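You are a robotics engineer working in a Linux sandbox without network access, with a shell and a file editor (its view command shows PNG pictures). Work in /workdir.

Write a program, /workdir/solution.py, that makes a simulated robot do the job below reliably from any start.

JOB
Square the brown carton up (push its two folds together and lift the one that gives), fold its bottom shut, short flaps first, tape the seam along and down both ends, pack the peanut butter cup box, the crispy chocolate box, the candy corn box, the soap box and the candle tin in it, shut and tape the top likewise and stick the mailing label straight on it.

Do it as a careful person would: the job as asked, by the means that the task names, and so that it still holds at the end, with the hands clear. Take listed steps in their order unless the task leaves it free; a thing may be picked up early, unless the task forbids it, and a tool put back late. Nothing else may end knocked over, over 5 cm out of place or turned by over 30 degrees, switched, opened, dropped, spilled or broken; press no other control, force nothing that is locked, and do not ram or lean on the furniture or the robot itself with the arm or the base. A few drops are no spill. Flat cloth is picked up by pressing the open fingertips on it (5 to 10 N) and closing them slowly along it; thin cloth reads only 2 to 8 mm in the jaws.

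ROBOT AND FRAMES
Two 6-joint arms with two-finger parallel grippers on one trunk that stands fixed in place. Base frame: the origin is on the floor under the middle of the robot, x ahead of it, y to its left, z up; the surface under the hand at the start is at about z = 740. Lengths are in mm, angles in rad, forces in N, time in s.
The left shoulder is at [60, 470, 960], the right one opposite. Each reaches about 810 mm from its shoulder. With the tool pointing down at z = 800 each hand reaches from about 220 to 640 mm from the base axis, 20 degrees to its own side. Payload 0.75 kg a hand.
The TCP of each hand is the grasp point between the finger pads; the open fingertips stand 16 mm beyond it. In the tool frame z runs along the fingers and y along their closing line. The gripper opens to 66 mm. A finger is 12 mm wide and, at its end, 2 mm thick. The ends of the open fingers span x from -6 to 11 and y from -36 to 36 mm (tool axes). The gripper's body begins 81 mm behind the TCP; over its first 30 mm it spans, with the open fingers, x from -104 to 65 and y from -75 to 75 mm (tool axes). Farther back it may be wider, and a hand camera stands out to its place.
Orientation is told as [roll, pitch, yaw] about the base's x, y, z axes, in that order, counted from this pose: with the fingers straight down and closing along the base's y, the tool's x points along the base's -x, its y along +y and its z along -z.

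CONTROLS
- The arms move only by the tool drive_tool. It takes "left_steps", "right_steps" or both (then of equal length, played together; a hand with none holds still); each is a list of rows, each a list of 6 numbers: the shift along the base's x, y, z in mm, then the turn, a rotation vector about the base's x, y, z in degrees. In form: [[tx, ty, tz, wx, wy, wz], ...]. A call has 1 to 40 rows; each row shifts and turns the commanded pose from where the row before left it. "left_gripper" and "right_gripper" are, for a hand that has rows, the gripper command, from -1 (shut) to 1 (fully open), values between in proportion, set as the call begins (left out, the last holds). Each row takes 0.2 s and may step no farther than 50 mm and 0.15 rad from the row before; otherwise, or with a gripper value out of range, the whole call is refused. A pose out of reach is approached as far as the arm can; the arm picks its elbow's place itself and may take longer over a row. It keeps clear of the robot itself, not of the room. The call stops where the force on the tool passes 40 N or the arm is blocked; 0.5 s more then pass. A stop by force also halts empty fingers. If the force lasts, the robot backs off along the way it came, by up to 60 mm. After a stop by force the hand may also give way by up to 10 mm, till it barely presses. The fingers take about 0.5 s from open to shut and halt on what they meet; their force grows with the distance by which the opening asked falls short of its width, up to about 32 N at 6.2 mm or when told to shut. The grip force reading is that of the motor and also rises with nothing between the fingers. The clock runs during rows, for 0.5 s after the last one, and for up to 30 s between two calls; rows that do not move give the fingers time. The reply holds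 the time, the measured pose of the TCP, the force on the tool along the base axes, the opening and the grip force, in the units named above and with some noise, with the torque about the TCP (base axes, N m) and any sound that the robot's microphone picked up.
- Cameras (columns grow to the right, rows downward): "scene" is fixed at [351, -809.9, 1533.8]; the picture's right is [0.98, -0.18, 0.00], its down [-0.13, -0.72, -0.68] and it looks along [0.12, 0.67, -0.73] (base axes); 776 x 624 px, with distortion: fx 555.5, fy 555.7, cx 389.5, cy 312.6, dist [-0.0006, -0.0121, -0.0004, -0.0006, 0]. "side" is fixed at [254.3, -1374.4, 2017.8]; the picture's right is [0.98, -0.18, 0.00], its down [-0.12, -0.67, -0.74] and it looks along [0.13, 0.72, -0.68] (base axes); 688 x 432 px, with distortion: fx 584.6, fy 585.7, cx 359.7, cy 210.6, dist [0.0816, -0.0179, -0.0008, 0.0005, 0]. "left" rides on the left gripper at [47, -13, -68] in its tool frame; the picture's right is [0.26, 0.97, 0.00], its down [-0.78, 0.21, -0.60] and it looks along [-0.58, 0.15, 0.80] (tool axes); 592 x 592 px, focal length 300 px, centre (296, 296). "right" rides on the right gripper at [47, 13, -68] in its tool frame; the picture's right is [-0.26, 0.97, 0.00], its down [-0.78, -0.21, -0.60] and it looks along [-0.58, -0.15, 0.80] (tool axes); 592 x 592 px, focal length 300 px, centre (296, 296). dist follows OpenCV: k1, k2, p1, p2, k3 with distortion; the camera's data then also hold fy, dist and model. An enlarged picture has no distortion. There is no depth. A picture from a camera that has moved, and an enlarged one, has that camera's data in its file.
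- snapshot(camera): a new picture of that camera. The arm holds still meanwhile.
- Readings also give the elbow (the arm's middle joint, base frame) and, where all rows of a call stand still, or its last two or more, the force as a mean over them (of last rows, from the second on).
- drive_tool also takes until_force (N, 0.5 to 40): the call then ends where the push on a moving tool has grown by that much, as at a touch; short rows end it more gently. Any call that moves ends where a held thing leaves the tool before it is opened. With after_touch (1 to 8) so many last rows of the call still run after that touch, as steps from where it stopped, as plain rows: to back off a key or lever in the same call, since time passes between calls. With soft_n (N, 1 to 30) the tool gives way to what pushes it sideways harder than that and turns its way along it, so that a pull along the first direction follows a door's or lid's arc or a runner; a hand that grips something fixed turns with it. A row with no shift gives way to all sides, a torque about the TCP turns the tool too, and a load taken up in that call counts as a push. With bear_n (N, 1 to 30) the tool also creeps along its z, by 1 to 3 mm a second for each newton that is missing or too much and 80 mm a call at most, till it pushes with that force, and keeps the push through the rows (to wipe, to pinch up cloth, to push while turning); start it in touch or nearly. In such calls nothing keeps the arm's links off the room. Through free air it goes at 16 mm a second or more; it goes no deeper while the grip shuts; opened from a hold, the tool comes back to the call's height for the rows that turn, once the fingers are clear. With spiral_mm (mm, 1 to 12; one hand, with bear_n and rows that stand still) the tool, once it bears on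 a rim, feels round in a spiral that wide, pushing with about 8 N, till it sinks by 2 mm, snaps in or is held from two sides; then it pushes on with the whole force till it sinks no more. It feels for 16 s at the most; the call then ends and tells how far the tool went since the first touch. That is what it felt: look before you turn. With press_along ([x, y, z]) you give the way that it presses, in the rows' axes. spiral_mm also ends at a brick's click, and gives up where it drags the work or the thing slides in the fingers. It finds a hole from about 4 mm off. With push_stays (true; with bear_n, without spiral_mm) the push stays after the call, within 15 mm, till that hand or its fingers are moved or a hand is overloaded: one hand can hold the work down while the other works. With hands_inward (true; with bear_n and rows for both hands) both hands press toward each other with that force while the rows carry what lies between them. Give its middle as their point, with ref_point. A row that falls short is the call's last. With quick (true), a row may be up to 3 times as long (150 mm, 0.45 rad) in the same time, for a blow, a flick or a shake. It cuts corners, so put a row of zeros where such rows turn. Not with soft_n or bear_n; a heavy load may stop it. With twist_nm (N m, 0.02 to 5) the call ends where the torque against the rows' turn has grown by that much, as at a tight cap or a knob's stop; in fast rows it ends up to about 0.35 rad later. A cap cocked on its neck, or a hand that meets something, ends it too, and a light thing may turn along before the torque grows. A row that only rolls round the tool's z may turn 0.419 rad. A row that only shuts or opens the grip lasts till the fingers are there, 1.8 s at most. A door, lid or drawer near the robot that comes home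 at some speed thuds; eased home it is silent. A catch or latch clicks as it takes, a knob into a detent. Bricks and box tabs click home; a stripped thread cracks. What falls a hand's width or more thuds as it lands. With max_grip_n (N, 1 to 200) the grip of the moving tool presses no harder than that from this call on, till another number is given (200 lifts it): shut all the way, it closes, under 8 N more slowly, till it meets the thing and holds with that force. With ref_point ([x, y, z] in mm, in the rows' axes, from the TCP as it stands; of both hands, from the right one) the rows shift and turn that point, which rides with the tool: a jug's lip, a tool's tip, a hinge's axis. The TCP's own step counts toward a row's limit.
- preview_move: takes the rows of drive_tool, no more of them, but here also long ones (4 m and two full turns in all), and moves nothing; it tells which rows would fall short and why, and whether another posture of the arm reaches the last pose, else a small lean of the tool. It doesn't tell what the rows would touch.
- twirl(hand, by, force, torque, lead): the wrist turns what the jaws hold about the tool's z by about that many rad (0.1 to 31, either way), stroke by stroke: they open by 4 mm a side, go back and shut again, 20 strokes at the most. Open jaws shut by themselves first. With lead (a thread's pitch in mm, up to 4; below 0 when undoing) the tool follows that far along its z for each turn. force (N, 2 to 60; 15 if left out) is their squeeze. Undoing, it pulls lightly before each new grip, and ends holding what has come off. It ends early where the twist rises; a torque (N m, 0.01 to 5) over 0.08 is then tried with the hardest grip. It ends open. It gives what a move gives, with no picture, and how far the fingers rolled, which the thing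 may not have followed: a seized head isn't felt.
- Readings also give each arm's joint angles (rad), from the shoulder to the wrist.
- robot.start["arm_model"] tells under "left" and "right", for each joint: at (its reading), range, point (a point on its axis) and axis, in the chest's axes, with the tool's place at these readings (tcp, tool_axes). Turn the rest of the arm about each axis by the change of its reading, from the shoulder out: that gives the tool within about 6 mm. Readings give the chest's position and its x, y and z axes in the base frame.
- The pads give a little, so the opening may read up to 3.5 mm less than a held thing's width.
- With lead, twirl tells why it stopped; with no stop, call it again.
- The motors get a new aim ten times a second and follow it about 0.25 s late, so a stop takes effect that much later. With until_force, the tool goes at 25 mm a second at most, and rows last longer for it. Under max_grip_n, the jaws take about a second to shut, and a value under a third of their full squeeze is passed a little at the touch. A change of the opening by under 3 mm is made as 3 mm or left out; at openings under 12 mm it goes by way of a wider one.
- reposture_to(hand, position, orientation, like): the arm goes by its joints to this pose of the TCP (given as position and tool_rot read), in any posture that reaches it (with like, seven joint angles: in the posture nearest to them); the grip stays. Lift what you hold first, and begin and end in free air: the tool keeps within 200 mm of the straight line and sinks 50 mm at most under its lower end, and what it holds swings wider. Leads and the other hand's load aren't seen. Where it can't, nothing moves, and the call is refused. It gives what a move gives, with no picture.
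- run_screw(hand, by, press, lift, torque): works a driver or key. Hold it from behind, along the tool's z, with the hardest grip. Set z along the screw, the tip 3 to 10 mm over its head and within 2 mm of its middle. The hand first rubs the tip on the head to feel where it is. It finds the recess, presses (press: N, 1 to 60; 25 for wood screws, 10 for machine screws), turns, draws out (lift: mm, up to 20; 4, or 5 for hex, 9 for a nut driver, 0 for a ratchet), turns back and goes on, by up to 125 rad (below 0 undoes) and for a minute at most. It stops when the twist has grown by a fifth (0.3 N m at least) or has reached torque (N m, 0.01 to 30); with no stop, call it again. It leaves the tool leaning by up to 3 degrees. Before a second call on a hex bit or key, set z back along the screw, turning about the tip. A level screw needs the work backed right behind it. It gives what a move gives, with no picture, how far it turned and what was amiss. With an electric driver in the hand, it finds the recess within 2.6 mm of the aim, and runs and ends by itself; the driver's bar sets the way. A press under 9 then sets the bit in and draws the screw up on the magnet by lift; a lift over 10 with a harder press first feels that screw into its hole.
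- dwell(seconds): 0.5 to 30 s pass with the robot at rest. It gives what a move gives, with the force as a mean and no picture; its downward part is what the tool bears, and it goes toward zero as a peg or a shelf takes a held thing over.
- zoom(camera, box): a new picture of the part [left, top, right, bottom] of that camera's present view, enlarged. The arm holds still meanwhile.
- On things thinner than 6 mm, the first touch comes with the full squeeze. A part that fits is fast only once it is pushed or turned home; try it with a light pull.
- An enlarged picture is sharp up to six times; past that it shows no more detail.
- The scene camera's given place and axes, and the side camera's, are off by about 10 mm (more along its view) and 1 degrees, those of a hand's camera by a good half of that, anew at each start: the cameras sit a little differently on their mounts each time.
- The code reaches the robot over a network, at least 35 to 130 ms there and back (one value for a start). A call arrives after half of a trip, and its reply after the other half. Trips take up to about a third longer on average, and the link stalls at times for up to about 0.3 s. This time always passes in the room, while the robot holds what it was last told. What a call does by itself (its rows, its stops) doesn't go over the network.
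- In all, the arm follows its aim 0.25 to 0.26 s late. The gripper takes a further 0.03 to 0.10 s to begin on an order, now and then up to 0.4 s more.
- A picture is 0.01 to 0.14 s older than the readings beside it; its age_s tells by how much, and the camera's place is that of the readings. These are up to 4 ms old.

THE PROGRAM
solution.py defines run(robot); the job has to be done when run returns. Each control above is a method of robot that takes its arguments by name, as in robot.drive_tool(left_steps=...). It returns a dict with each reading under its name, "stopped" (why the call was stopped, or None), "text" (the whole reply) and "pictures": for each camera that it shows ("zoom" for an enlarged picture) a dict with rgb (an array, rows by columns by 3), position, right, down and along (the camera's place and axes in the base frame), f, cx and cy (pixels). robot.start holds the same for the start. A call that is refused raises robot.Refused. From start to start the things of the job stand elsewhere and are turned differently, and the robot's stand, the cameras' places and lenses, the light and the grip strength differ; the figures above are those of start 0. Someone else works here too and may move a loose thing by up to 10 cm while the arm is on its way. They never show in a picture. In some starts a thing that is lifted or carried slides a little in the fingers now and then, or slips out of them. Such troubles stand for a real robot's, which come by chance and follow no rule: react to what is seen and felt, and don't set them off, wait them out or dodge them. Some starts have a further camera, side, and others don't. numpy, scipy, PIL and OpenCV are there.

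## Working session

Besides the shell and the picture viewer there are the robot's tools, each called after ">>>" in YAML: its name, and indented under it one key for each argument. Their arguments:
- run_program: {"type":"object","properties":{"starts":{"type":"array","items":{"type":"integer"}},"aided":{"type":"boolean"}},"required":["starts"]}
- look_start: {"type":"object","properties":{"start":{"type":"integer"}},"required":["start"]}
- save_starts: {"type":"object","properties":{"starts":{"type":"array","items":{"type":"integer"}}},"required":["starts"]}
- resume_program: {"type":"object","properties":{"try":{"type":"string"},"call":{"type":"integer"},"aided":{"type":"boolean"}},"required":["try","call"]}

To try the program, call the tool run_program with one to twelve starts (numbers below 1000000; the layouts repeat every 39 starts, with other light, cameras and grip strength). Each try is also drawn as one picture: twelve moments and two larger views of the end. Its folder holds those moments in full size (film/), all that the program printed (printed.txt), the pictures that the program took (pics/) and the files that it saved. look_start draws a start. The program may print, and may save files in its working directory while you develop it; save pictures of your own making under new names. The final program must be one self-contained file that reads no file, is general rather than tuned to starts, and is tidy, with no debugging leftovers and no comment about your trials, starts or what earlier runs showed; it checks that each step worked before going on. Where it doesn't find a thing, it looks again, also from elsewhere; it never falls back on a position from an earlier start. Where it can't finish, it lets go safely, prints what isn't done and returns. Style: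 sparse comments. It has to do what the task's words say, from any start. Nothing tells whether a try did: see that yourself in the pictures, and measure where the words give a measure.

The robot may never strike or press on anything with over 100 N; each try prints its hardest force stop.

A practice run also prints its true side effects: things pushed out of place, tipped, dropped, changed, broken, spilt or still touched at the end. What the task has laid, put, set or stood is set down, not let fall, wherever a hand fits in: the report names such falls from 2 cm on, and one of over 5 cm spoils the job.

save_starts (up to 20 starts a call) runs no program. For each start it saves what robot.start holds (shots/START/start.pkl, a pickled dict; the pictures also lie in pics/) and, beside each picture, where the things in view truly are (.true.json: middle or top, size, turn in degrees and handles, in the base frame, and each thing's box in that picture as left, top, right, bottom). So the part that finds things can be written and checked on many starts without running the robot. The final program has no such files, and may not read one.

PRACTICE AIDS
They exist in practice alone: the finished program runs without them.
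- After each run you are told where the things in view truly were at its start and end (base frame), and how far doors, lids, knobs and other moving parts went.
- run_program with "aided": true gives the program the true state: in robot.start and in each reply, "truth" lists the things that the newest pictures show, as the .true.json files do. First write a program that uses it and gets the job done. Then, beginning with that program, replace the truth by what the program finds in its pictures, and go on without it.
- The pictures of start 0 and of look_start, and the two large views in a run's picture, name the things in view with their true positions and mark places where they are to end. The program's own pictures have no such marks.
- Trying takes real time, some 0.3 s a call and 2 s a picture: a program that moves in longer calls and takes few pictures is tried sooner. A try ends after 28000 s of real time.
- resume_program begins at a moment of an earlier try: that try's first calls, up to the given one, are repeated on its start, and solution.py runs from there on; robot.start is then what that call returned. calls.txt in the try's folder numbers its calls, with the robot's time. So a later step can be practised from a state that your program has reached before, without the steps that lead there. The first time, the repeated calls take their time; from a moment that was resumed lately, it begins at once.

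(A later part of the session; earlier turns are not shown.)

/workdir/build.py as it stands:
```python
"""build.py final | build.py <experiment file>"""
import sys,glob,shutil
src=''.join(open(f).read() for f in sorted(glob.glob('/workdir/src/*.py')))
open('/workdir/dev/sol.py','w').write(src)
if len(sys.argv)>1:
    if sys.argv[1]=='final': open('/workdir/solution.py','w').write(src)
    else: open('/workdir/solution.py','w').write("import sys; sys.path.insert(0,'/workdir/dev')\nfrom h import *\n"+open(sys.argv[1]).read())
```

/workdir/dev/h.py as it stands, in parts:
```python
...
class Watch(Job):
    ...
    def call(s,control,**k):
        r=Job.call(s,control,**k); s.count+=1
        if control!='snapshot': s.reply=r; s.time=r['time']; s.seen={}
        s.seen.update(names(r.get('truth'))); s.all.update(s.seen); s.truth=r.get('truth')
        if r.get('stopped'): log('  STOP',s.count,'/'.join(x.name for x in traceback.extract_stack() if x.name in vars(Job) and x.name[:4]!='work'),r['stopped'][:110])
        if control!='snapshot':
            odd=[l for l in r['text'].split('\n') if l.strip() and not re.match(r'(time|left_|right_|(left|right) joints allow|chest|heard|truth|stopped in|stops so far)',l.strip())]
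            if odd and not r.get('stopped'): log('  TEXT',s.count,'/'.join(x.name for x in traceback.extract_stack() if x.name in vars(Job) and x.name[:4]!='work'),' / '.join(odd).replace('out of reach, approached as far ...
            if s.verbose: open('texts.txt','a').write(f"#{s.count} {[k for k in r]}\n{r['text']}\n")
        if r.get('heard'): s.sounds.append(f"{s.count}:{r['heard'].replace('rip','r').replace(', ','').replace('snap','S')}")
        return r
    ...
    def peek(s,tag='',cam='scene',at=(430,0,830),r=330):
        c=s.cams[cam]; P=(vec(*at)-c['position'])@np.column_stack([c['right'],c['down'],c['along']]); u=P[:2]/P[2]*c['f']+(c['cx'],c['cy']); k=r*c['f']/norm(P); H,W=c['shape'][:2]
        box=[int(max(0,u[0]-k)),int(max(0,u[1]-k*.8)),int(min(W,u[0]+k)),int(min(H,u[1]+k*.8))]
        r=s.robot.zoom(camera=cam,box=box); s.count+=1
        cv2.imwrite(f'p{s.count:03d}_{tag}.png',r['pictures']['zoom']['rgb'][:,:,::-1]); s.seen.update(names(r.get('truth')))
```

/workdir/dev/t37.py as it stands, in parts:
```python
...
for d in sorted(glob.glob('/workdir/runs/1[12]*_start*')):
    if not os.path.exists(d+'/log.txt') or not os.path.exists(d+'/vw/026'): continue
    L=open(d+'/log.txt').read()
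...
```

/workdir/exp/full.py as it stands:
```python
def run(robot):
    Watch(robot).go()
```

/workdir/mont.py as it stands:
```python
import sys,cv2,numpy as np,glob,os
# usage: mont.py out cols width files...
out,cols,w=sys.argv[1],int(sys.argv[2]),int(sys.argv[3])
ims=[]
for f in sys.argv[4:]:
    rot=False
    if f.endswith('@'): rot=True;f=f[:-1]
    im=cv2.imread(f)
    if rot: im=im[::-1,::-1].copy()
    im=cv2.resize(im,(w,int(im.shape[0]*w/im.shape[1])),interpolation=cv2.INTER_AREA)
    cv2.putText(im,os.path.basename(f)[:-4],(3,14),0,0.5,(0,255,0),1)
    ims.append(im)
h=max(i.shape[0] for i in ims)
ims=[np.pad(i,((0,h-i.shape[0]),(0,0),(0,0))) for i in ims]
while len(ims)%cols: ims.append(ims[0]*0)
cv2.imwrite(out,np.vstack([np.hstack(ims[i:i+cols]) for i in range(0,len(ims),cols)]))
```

```bash
cd /workdir && python3 mont.py v/a.png 4 400 $(for f in 258_left 259_right 262_left 271_left 289_left 290_right 293_left 309_left 310_right 314_left 329_left 330_right 333_left 349_left 350_right 353_left; do echo runs/133_start232/pics/$f.png; done) && python3 build.py exp/full.py && cat > exp/t3.py <<'E'
class W(Watch):
    verbose=True
    def let_go(s):
        s.peek('stop',at=s.arms['left'].tip,r=200); Watch.let_go(s)
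def run(robot):
    W(robot).go(until='pack the crispy')
E
python3 build.py exp/t3.py
```

```text
(no output)
```

View /workdir/v/a.png

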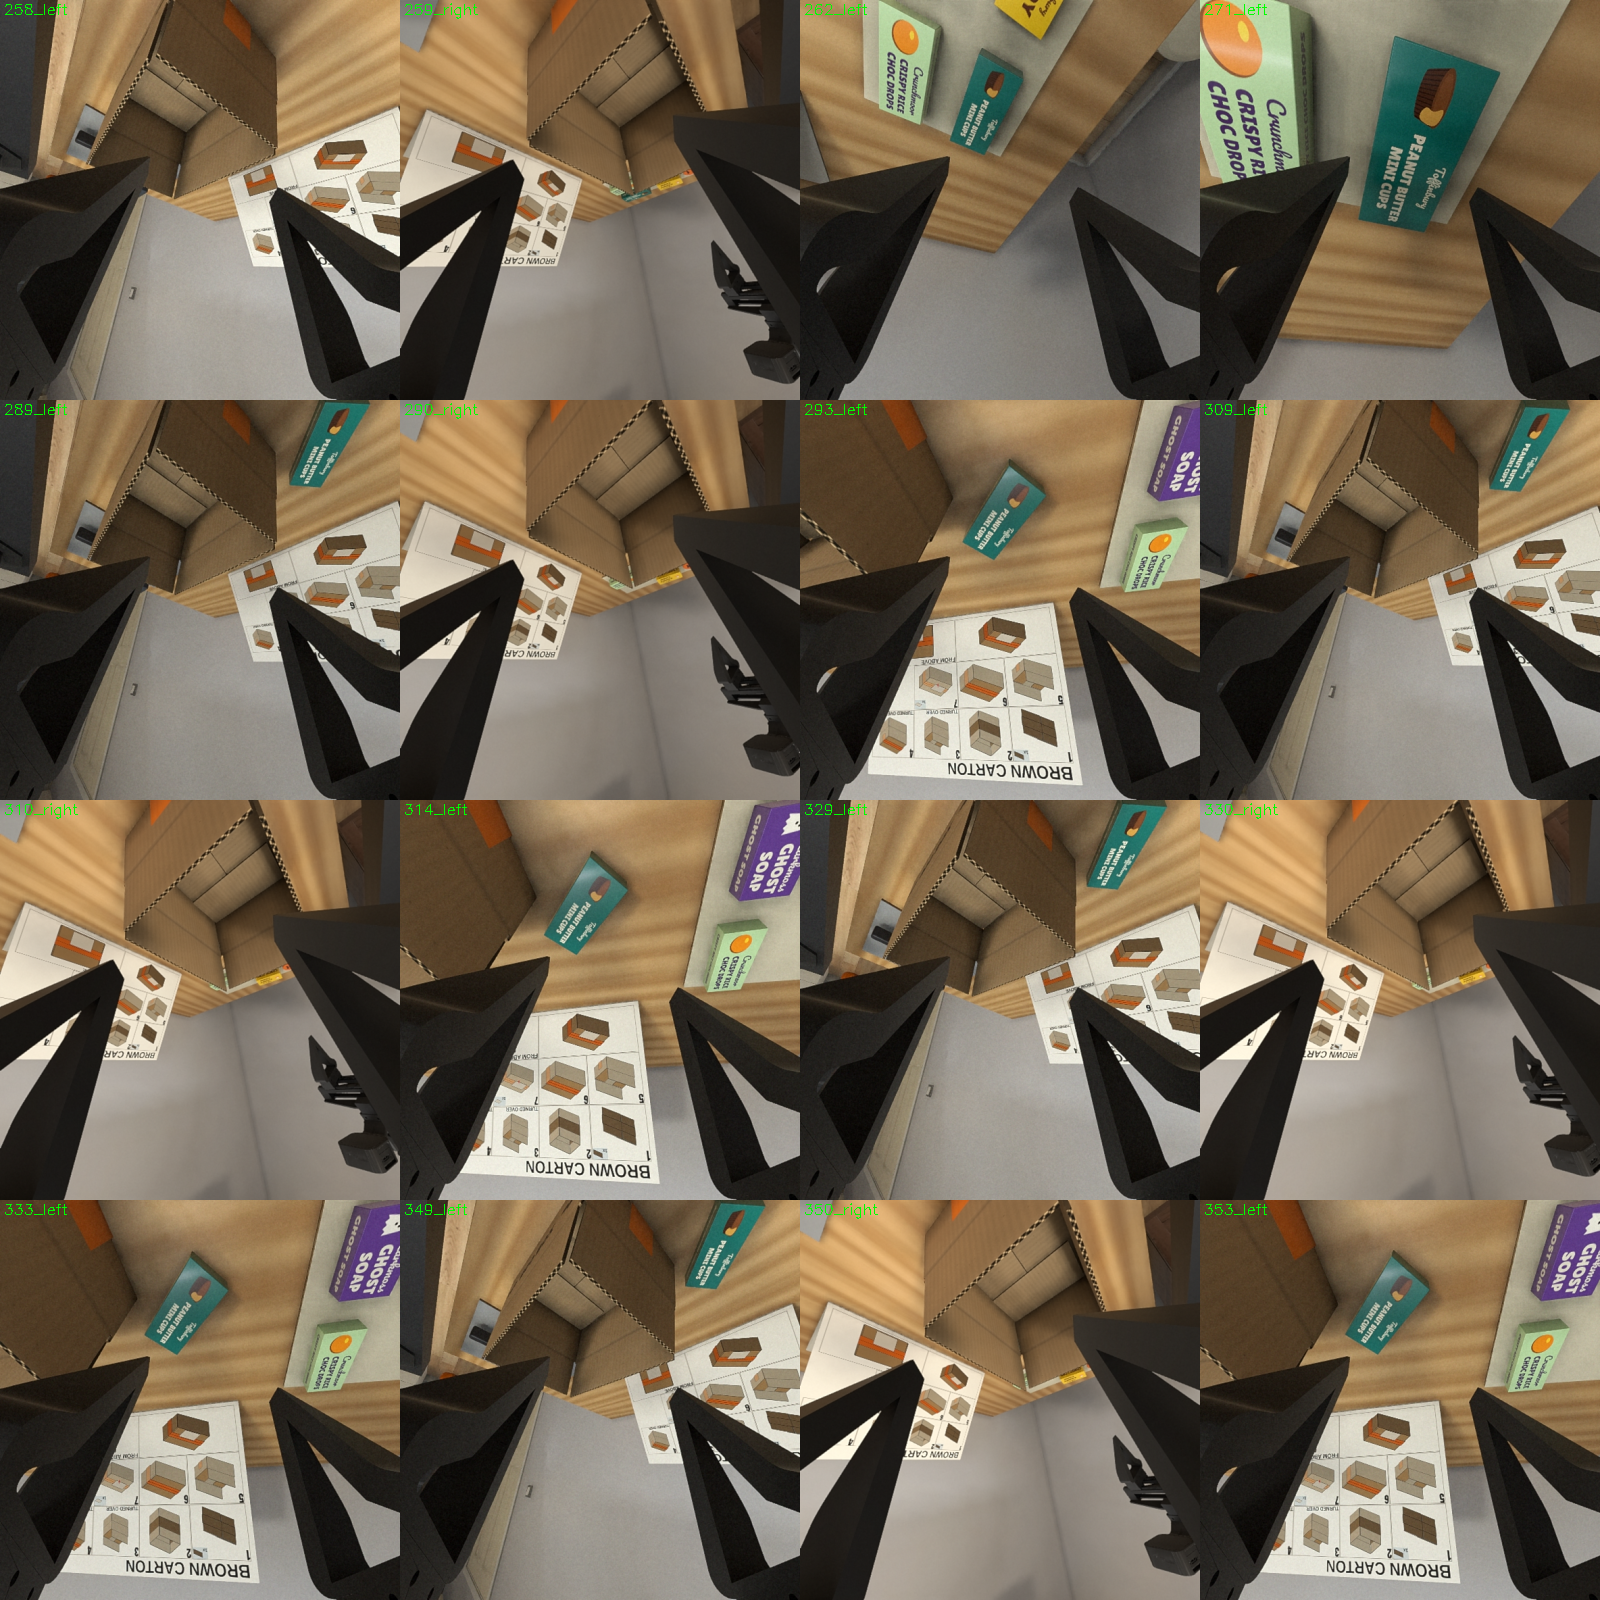

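```bash
cd /workdir && cat src/e_plan.py; grep -n "def picking" -B22 -A40 src/d_paths.py
```

```text
# ---------------------------------------------------------------- where to work

def best_place(wishes, start):
    """The place near the given one at which the wishes, each above zero where unmet, are met best."""
    def misfit(x):
        return norm(np.r_[np.maximum(wishes(Place(*x)), 0), 0.04 * (x - start.values) * (1, 1, 3)])
    x = start.values
    for size in (30, 12):
        simplex = x + size * vec([0, 0, 0], [1, 0, 0], [0, 1, 0], [0, 0, 0.25])
        x = minimize(misfit, x, method='Nelder-Mead', options=dict(initial_simplex=simplex, xatol=1, fatol=0.2)).x
    return Place(*x)


def strains(poses):
    return [strain(h, pose) for h in HANDS for pose in poses[h]]


def pinch_style(spot, depth):
    return easiest(lambda style: max(strain(h, pinching(h, spot, depth, style, 90, 12)) for h in HANDS), PINCHES)


def tape_track(top):
    """Up one end, along the seam and down the other end: the roller's t and z, the handle's lean, the rips heard."""
    wall, z = HALF_T + SKIN + ROLLER, top + ROLLER
    return ([(-wall, top - drop, lean, rips) for rips, (drop, lean) in enumerate([(46, -7), (29, -6), (10, -3)], 1)],
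            [(t, z, np.interp(t, [-106, -55, 114], [4, 15, 36]), (t + 132) // 20)
             for t in (-106, -83, -55, -20, 15, 50, 80, 114)],
            [(wall, top - drop, lean, rips) for rips, (drop, lean) in enumerate([(12, 46), (31, 48), (48, 48)], 1)])


def room_needed(carton):
    """The rectangles that the carton and the hands at it take up."""
    if carton.shape in RIM:
        return [(carton.place, np.add(FOOTPRINT, 45))]
    return [(carton.place.moved(45), (HALF_OPEN + 45, HALF_FLAT)), (carton.place, (30, HALF_FLAT + 110))]


class Bench:
    """What is known of the table and of the things on it."""

    def __init__(self, edge, boards, gun, label, treats):
        self.edge, self.boards, self.gun, self.label, self.treats = edge, boards, gun, label, treats

    def treat_outlines(self, but=None):
        return [(place, (t.length / 2, t.width / 2)) for t, place in self.treats.items() if t is not but]

    def crowding(self, place, half, overhang, margin=12):
        corners = place.corners(half)
        others = self.boards + self.treat_outlines() + [(self.gun.moved(-141, 50), (153, 62))]
        return [2 * excess for excess in [-overhang - self.edge.local(corners)[:, 0].min(),
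                                          max(margin - apart(place, half, *other) for other in others)]]

    def room_to_stand(self, box, overhang):
        corners = box.corners(FOOTPRINT)
        return self.crowding(box, FOOTPRINT, overhang) + [2 * (PLATFORM_EDGE + 8 - corners[:, 0].min()),
                                                          (-8 - self.edge.local(corners)[:, 0].min()) / 10]

    def room_to_pinch(self, box, depth, spot):
        style = pinch_style(spot, depth)
        corners = box.corners((HALF_DEPTH + FLAP, HALF_T))
        return [PLATFORM_EDGE + 8 - corners[:, 0].min()] + strains(
            both(lambda h, out: pinching(h, box, depth, style, out=out), (0, 62)))

    def room_to_fold(self, box, rim):
        return (strains(both(lambda h, angle: on_short_flap(h, box, rim, angle), (0, 150)))
                + strains(both(lambda h, angle: on_long_flap(h, box, rim, angle), (0,)))
                + strains(both(lambda h, out: caging(h, box, rim, out), (0,))))

    def room_to_set_down(self, box, depth):
        style = pinch_style(box, depth)
        return strains(both(lambda h, out: pinching(h, box, depth, style, 90, 12, out), (0,)))

    def middle(self, yaw=0):
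        return Place(385, 0, yaw)

    def dragged(self, flat, spot):
        """Where the carton is pushed to while its walls rise, so that there is room to pinch it then."""
        shift = np.clip(flat.at(0, 85)[1] - spot.c[1], 105, 170)
        lack = max(self.room_to_pinch(flat.moved(0, 85 - shift), HALF_DEPTH + FLAP, spot))
        return flat.moved(np.interp(lack, [-30, 0, 90], [0, 30, 90]), -shift)

    def spot_for_flat(self, flat, spot):
        def wishes(flat):
            end, fingers = self.dragged(flat, spot), (50, HALF_FLAT + 24)
            return (self.crowding(flat, (HALF_OPEN, HALF_FLAT), 70, 3) + self.crowding(flat, fingers, 70, 0)
                    + [2 * (ROLL - flat.moved(0, -HALF_FLAT - 30).gap((52, 30), self.gun.at(*ROLL_AT)))]
                    + [max(-apart(place, (42, HALF_FLAT + hand), *other) for other in self.treat_outlines())
                       for place, hand in ((flat, 88), (flat.toward(end, 0.8), 124), (end, 130))]
                    + [(flat.at(0, HALF_FLAT * side)[0] - 425) / 2 for side in (1, -1)]
                    + [(350 - flat.at(0, -HALF_FLAT)[0]) / 2]
                    + [strain('left', backing(flat, 2)), strain('left', backing(end, 90))]
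                    + [strain('right', raising(flat, 2)), strain('right', raising(end, 137))]
                    + self.room_to_pinch(end.moved(0, 85), HALF_DEPTH + FLAP, spot))
        if max(wishes(flat)) <= 4:
            return flat
        return best_place(wishes, Place(405, flat.c[1], 0))

    def spot_for_bottom(self):
        return best_place(lambda box: self.room_to_stand(box, 30) + self.room_to_fold(box, RIM['bottom up'])
                          + self.room_to_set_down(box, HALF_DEPTH + FLAP), self.middle())

    def spot_for_taping(self, now, rim):
        grasp, (first_end, seam, second_end) = Grasp(10), tape_track(rim + SKIN)
        track = [(-148, *first_end[0][1:]), seam[0], seam[2], (144, *second_end[0][1:]), second_end[-1]]

        def wishes(box):
            return (self.room_to_stand(box, 65) + self.room_to_stand(now.toward(box, 0.6), 80)
                    + [1.5 * (strain('right', grasp.rolling(box, *point[:3]), grasp.loads) + 10) for point in track]
                    + [strain('left', straddling(box, rim)), strain('left', steadying(box, rim))]
                    + strains(both(lambda h, out: caging(h, box, rim, out), (0,))))
        return best_place(wishes, self.middle(54))

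    def spot_for_lying(self, spot):
        def wishes(box):
            return (self.crowding(box, (HALF_DEPTH + SKIN, HALF_T), 10) + self.crowding(box.moved(-43), (94, 124), 110)
                    + self.room_to_pinch(box, HALF_DEPTH + SKIN, spot)
                    + strains(both(lambda h, out: clamping(h, box, 90, out=out), (0,))))
        return best_place(wishes, Place(max(425, spot.c[0]), spot.c[1], 0))

    def spot_for_packing(self):
        def wishes(box):
            return (self.room_to_stand(box, 45) + self.room_to_fold(box, RIM['upright'])
                    + self.room_to_set_down(box, HALF_DEPTH + SKIN)
                    + [strain('left', stowing(treat, box, 42, 940)) for treat in TREATS[:2]]
                    + [122 - min(box.gap(FOOTPRINT, place.at()) for place in self.treats.values())])
        return best_place(wishes, self.middle())

    def grazed(self, poses):
        """The treats that the end of the gripper's body comes near at these poses."""
        points = np.array([pose.at(point) for pose in poses for point in GRIPPER_END])
        return [t for t, (place, half) in zip(self.treats, self.treat_outlines())
                if np.maximum(place.gap(half, points), points[:, 2] - BOARD - t.height).min() < 7]

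    def spot_for_treat(self, treat, lean, taken):
        """A free and level place within easy reach of the left hand, off the rectangles that are taken."""
        half, start = (treat.length / 2, treat.width / 2), self.treats[treat]
        farthest = max(self.edge.local(board.corners(size))[:, 1].max() for board, size in self.boards)

        def cost(place):
            corners = place.corners(half)
            return max([25 - self.edge.local(corners)[:, 0].min(), self.edge.local(corners)[:, 1].max() - farthest]
                       + [30 - apart(place, half, *other) for other in self.treat_outlines(but=treat) + taken]
                       + [4 + min(-apart(place, half, board, size), board.gap(size, corners).max())
                          for board, size in self.boards]
                       + [strain('left', holding(treat, place.at(z=BOARD), place.R, angle)) / 2
                          for angle in (lean, treat.lean)])
        places = [Place(x, y, bearing(SHOULDER['left'] - vec(x, y, 0)) - turn)
                  for x in range(300, 630, 15) for y in range(200, 620, 15) for turn in (25, 0, 50)
                  if norm(SHOULDER['left'][:2] - (x, y)) < 570]
        return easiest(cost, sorted(places, key=lambda place: norm(place.c - start.c)))

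    def room_to_take(self, gun, home):
        """Whether the hand gets to the gun's handle without meeting the label's feeder or the robot."""
        pose, usual = Grasp().lying(gun), Grasp().lying(home)
        points = pose.p + FINGERS @ pose.R.T
        return (self.label.moved(14).gap((71, 60), points).min() > 4
                and strain('right', pose) < max(0, strain('right', usual)) + 10)

    def level(self, place):
        return BOARD if any(board.gap(half, place.at()) < 0 for board, half in self.boards) else TABLE
193-        """The roller in the seam's plane, the handle leaning ahead."""
194-        gun = rot(X, -lean) @ np.column_stack([-Z, -Y, -X])
195-        return box.tip((0, t, z), gun @ self.R.T, force, self.roller)
196-
197-    def lying(self, gun, above=0):
198-        """The gun on its side; the hand is canted round the handle, which keeps the wrist from straightening."""
199-        def make(cant, lift=0):
200-            handle = self.ON_HANDLE.p
201-            return gun.tip(handle + (GUN_Z + lift) * Z, rot(X, -cant) @ self.R.T, point=self.roller + self.R @ handle)
202-        cant = easiest(lambda cant: 3.52 - inverse('right', make(cant))[3] % (2 * np.pi), range(0, 18, 2))
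203-        return make(cant + 0.15 * min(above, 180), above + 0.3 * cant)
204-
205-
206-def on_handle(gun, above=0):
207-    return gun.tip((-225, 33, GUN_Z - 18 + above), DOWN)
208-
209-
210-def holding(treat, base, R, lean):
211-    """On a treat whose underside has its middle at base."""
212-    return placed(base + R @ vec(-treat.offset, 0, treat.height - 16), R @ leaning(0, lean))
213-
214-
215:def picking(treat, place, level):
216-    """The pose that takes the treat, and its lean; that is more than the treat's own where it lies far off."""
217-    inward = bearing(SHOULDER['left'] - place.at())
218-    heading = inward + wrap(place.yaw - inward, 180) * (treat.length > treat.width)
219-
220-    def make(lean):
221-        yaw = 120 + wrap(heading - 120, 180) if lean == treat.lean else heading
222-        return holding(treat, place.at(z=level), rot(Z, yaw), lean)
223-    leans = [treat.lean, *range(13, 54, 4)]
224-    lean = easiest(lambda lean: strain('left', make(lean)) + (-8 if lean == treat.lean else 8), leans)
225-    return make(lean), lean
226-
227-
228-def stowing(treat, box, t, z):
229-    """The treat is rolled, so that the gripper's body stays in the middle of the opening."""
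230-    s, roll = np.sign(treat.n), 18
231-    base = box.at(treat.n + 2 * s, t, z + treat.width / 2 * sin(roll))
232-    return holding(treat, base, box.R @ rot(Y, -roll * s) @ rot(Z, 90), treat.lean)
233-
234-
235-ON_LABEL = placed(vec(-40, 0, 0), rot(Z, -40) @ aim(X, x=Y))
236-
237-
238-def holding_label(place, z, back=0, rise=0, hold=ON_LABEL):
239-    """The label's near third between the fingertips, bent up by 30 degrees; place and z are those of the flat label."""
240-    return place.tip((-40 - back, 0, z + 12 + rise), rot(Y, 30), point=-40 * X) @ hold
241-
242-
243-def patting(place, z, along, above=0, force=0):
244-    def make(lean, above=20, force=0):
245-        return place.tip((along, 0, z + above), leaning(0, lean), -force * Z)
246-    return make(easiest(lambda lean: strain('left', make(lean)), range(30, 51, 4)), above, force)
```

>>> run_program:
  starts: [232]

```text
start 232: the program ran to its end; ended at 550 s after 265 calls; force stops 0; side effects: none; picture: runs/135_start232/film.png
truly, at the start (base frame, mm): brown carton middle [389.0, 125.0, 742.0], turned -90.0 degrees; peanut butter cup box middle [607.0, 482.0, 760.0], turned -5.0 degrees; brown carton inside top [344.0, 125.0, 828.0], turned -90.0 degrees; crispy chocolate box middle [600.0, 390.0, 759.0], turned -3.0 degrees; candy corn box middle [473.0, 493.0, 761.0], turned -8.0 degrees; soap box middle [470.0, 400.0, 761.0], turned -5.0 degrees; candle tin middle [380.0, 446.0, 764.0], turned -95.0 degrees; mailing label middle [414.0, -419.0, 821.0], turned -90.0 degrees; brown carton back wall middle [389.0, -45.0, 752.0], turned to 178.0 degrees (shut 90.0, open 0.0); brown carton back bottom flap middle [295.0, -45.0, 752.0], turned to 0.0 degrees (shut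 90.0, open 0.0); brown carton right bottom flap middle [299.0, -80.0, 745.0], turned to -0.0 degrees (shut 90.0, open 0.0); brown carton back top flap middle [483.0, -45.0, 752.0], turned to 0.0 degrees (shut 90.0, open 0.0); brown carton front bottom flap middle [295.0, 125.0, 742.0], turned to 0.0 degrees (shut 90.0, open 0.0); brown carton right top flap middle [479.0, -80.0, 745.0], turned to -0.0 degrees (shut 90.0, open 0.0); brown carton left wall middle [389.0, 160.0, 749.0], turned to 2.0 degrees (shut 90.0, open 0.0); brown carton left bottom flap middle [299.0, 160.0, 749.0], turned to 0.0 degrees (shut 90.0, open 0.0)
truly, at the end (base frame, mm): brown carton middle [455.0, 24.0, 792.0], turned -89.0 degrees; peanut butter cup box middle [333.0, 49.0, 761.0], turned -88.0 degrees; brown carton inside top [368.0, 23.0, 748.0], turned -89.0 degrees; crispy chocolate box middle [600.0, 390.0, 759.0], turned -3.0 degrees; candy corn box middle [473.0, 493.0, 761.0], turned -8.0 degrees; soap box middle [470.0, 400.0, 761.0], turned -5.0 degrees; candle tin middle [380.0, 446.0, 764.0], turned -95.0 degrees; mailing label middle [414.0, -419.0, 821.0], turned -90.0 degrees; brown carton left top flap middle [367.0, 142.0, 882.0], turned to -0.3 degrees (shut 90.0, open 0.0); brown carton right top flap middle [369.0, -102.0, 882.0], turned to -0.1 degrees (shut 90.0, open 0.0); brown carton back top flap middle [282.0, 15.0, 886.0], turned to 0.4 degrees (shut 90.0, open 0.0); brown carton left wall middle [367.0, 141.0, 792.0], turned to 87.8 degrees (shut 90.0, open 0.0); brown carton front top flap middle [454.0, 24.0, 886.0], turned to 0.7 degrees (shut 90.0, open 0.0); brown carton right wall middle [369.0, -102.0, 792.0], turned to 87.8 degrees (shut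 90.0, open 0.0); brown carton back wall middle [281.0, 15.0, 792.0], turned to 92.2 degrees (shut 90.0, open 0.0); black tape gun middle [408.0, -277.0, 775.0], turned 0.0 degrees
truly, parts that move: brown carton back wall turns from 90 (shut) to 0 (open) degrees: 178 at the start, 45 to 178 on the way, 92.2 at the end; brown carton back bottom flap turns from 90 (shut) to 0 (open) degrees: 0 at the start, 0 to 90.5 on the way, 90.1 at the end; brown carton right bottom flap turns from 90 (shut) to 0 (open) degrees: -0 at the start, -0.4 to 156.1 on the way, 91.2 at the end; brown carton back top flap turns from 90 (shut) to 0 (open) degrees: 0 at the start, -1.3 to 1.6 on the way, 0.4 at the end; brown carton front bottom flap turns from 90 (shut) to 0 (open) degrees: 0 at the start, 0 to 90.5 on the way, 90.2 at the end; brown carton right top flap turns from 90 (shut) to 0 (open) degrees: -0 at the start, -0.1 to 1 on the way, -0.1 at the end; brown carton left wall turns from 90 (shut) to 0 (open) degrees: 2 at the start, 2 to 135 on the way, 87.8 at the end; brown carton left bottom flap turns from 90 (shut) to 0 (open) degrees: 0 at the start, -0.4 to 155.2 on the way, 90 at the end
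```

```bash
cd /workdir && grep -H -A1 "STOP.*held thing" runs/*/log.txt | grep -v "^--$" | sed 's/runs\///; s/\/log.txt//; s/: the held thing left.*//; s/stopped in //' | cut -c1-150 | awk 'NR%2==1{a=$0} NR%2==0{sub(/^[^ ]* */,""); print a, substr($0,1,60)}' | tail -80; grep -H "held thing" runs/13[123]*/printed.txt | cut -c6-120
```

```text
101_start22:  STOP 201 tape/take_gun row 7 (right hand) PRINT Trying to tape the bottom: row 7 (right hand)
103_start82:  STOP 284 tape/take_gun row 7 (right hand) PRINT Trying to tape the bottom: row 7 (right hand)
103_start82:  STOP 301 tape/take_gun row 16 (right hand) PRINT Trying to tape the bottom: row 16 (right hand)
105_start57:  STOP 501 tape/take_gun row 15 (right hand) PRINT Trying to tape the top: row 15 (right hand)
107_start57:  STOP 300 pack/pick row 5 (left hand) PRINT Trying to pack the candy corn box: row 5 (left hand)
110_start120:  STOP 142 tape/run_tape/roll row 8 (right hand) PRINT Trying to tape the bottom: row 8 (right hand)
110_start151:  STOP 317 pack/stow row 6 (left hand) PRINT Trying to pack the candle tin: row 6 (left hand)
111_start122:  STOP 244 pack/stow row 5 (left hand) PRINT Trying to pack the peanut butter cup box: row 5 (left 
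111_start125:  STOP 122 tape/take_gun row 16 (right hand) PRINT Trying to tape the bottom: row 16 (right hand)
113_start148:  STOP 251 pack/pick row 5 (left hand) PRINT Trying to pack the crispy chocolate box: row 5 (left h
113_start150:  STOP 290 pack/pick row 5 (left hand) PRINT Trying to pack the soap box: row 5 (left hand)
113_start154:  STOP 265 pack/stow row 5 (left hand) PRINT Trying to pack the crispy chocolate box: row 5 (left h
123_start194:  STOP 228 pack/stow row 1 (left hand) PRINT Trying to pack the peanut butter cup box: row 1 (left 
125_start201:  STOP 367 pack/pick row 5 (left hand) PRINT Trying to pack the candle tin: row 5 (left hand)
130_start244:  STOP 568 tape/take_gun row 10 (right hand) PRINT Trying to tape the top: row 10 (right hand)
131_start212/printed.txt:Trying to pack the candy corn box: stopped in row 5 (left hand): the held thing left the t
132_start222/printed.txt:Trying to pack the candle tin: stopped in row 5 (left hand): the held thing left the tool;
132_start222/printed.txt:Trying to pack the candle tin: stopped in row 6 (left hand): the held thing left the tool;
132_start224/printed.txt:Trying to pack the crispy chocolate box: stopped in row 5 (left hand): the held thing left
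132_start225/printed.txt:Trying to pack the peanut butter cup box: stopped in row 5 (left hand): the held thing lef
133_start232/printed.txt:Trying to pack the peanut butter cup box: stopped in row 16 (left hand): the held thing le
133_start273/printed.txt:Trying to tape the bottom: stopped in row 12 (right hand): the held thing left the tool; t
133_start274/printed.txt:Trying to pack the crispy chocolate box: stopped in row 5 (left hand): the held thing left
```

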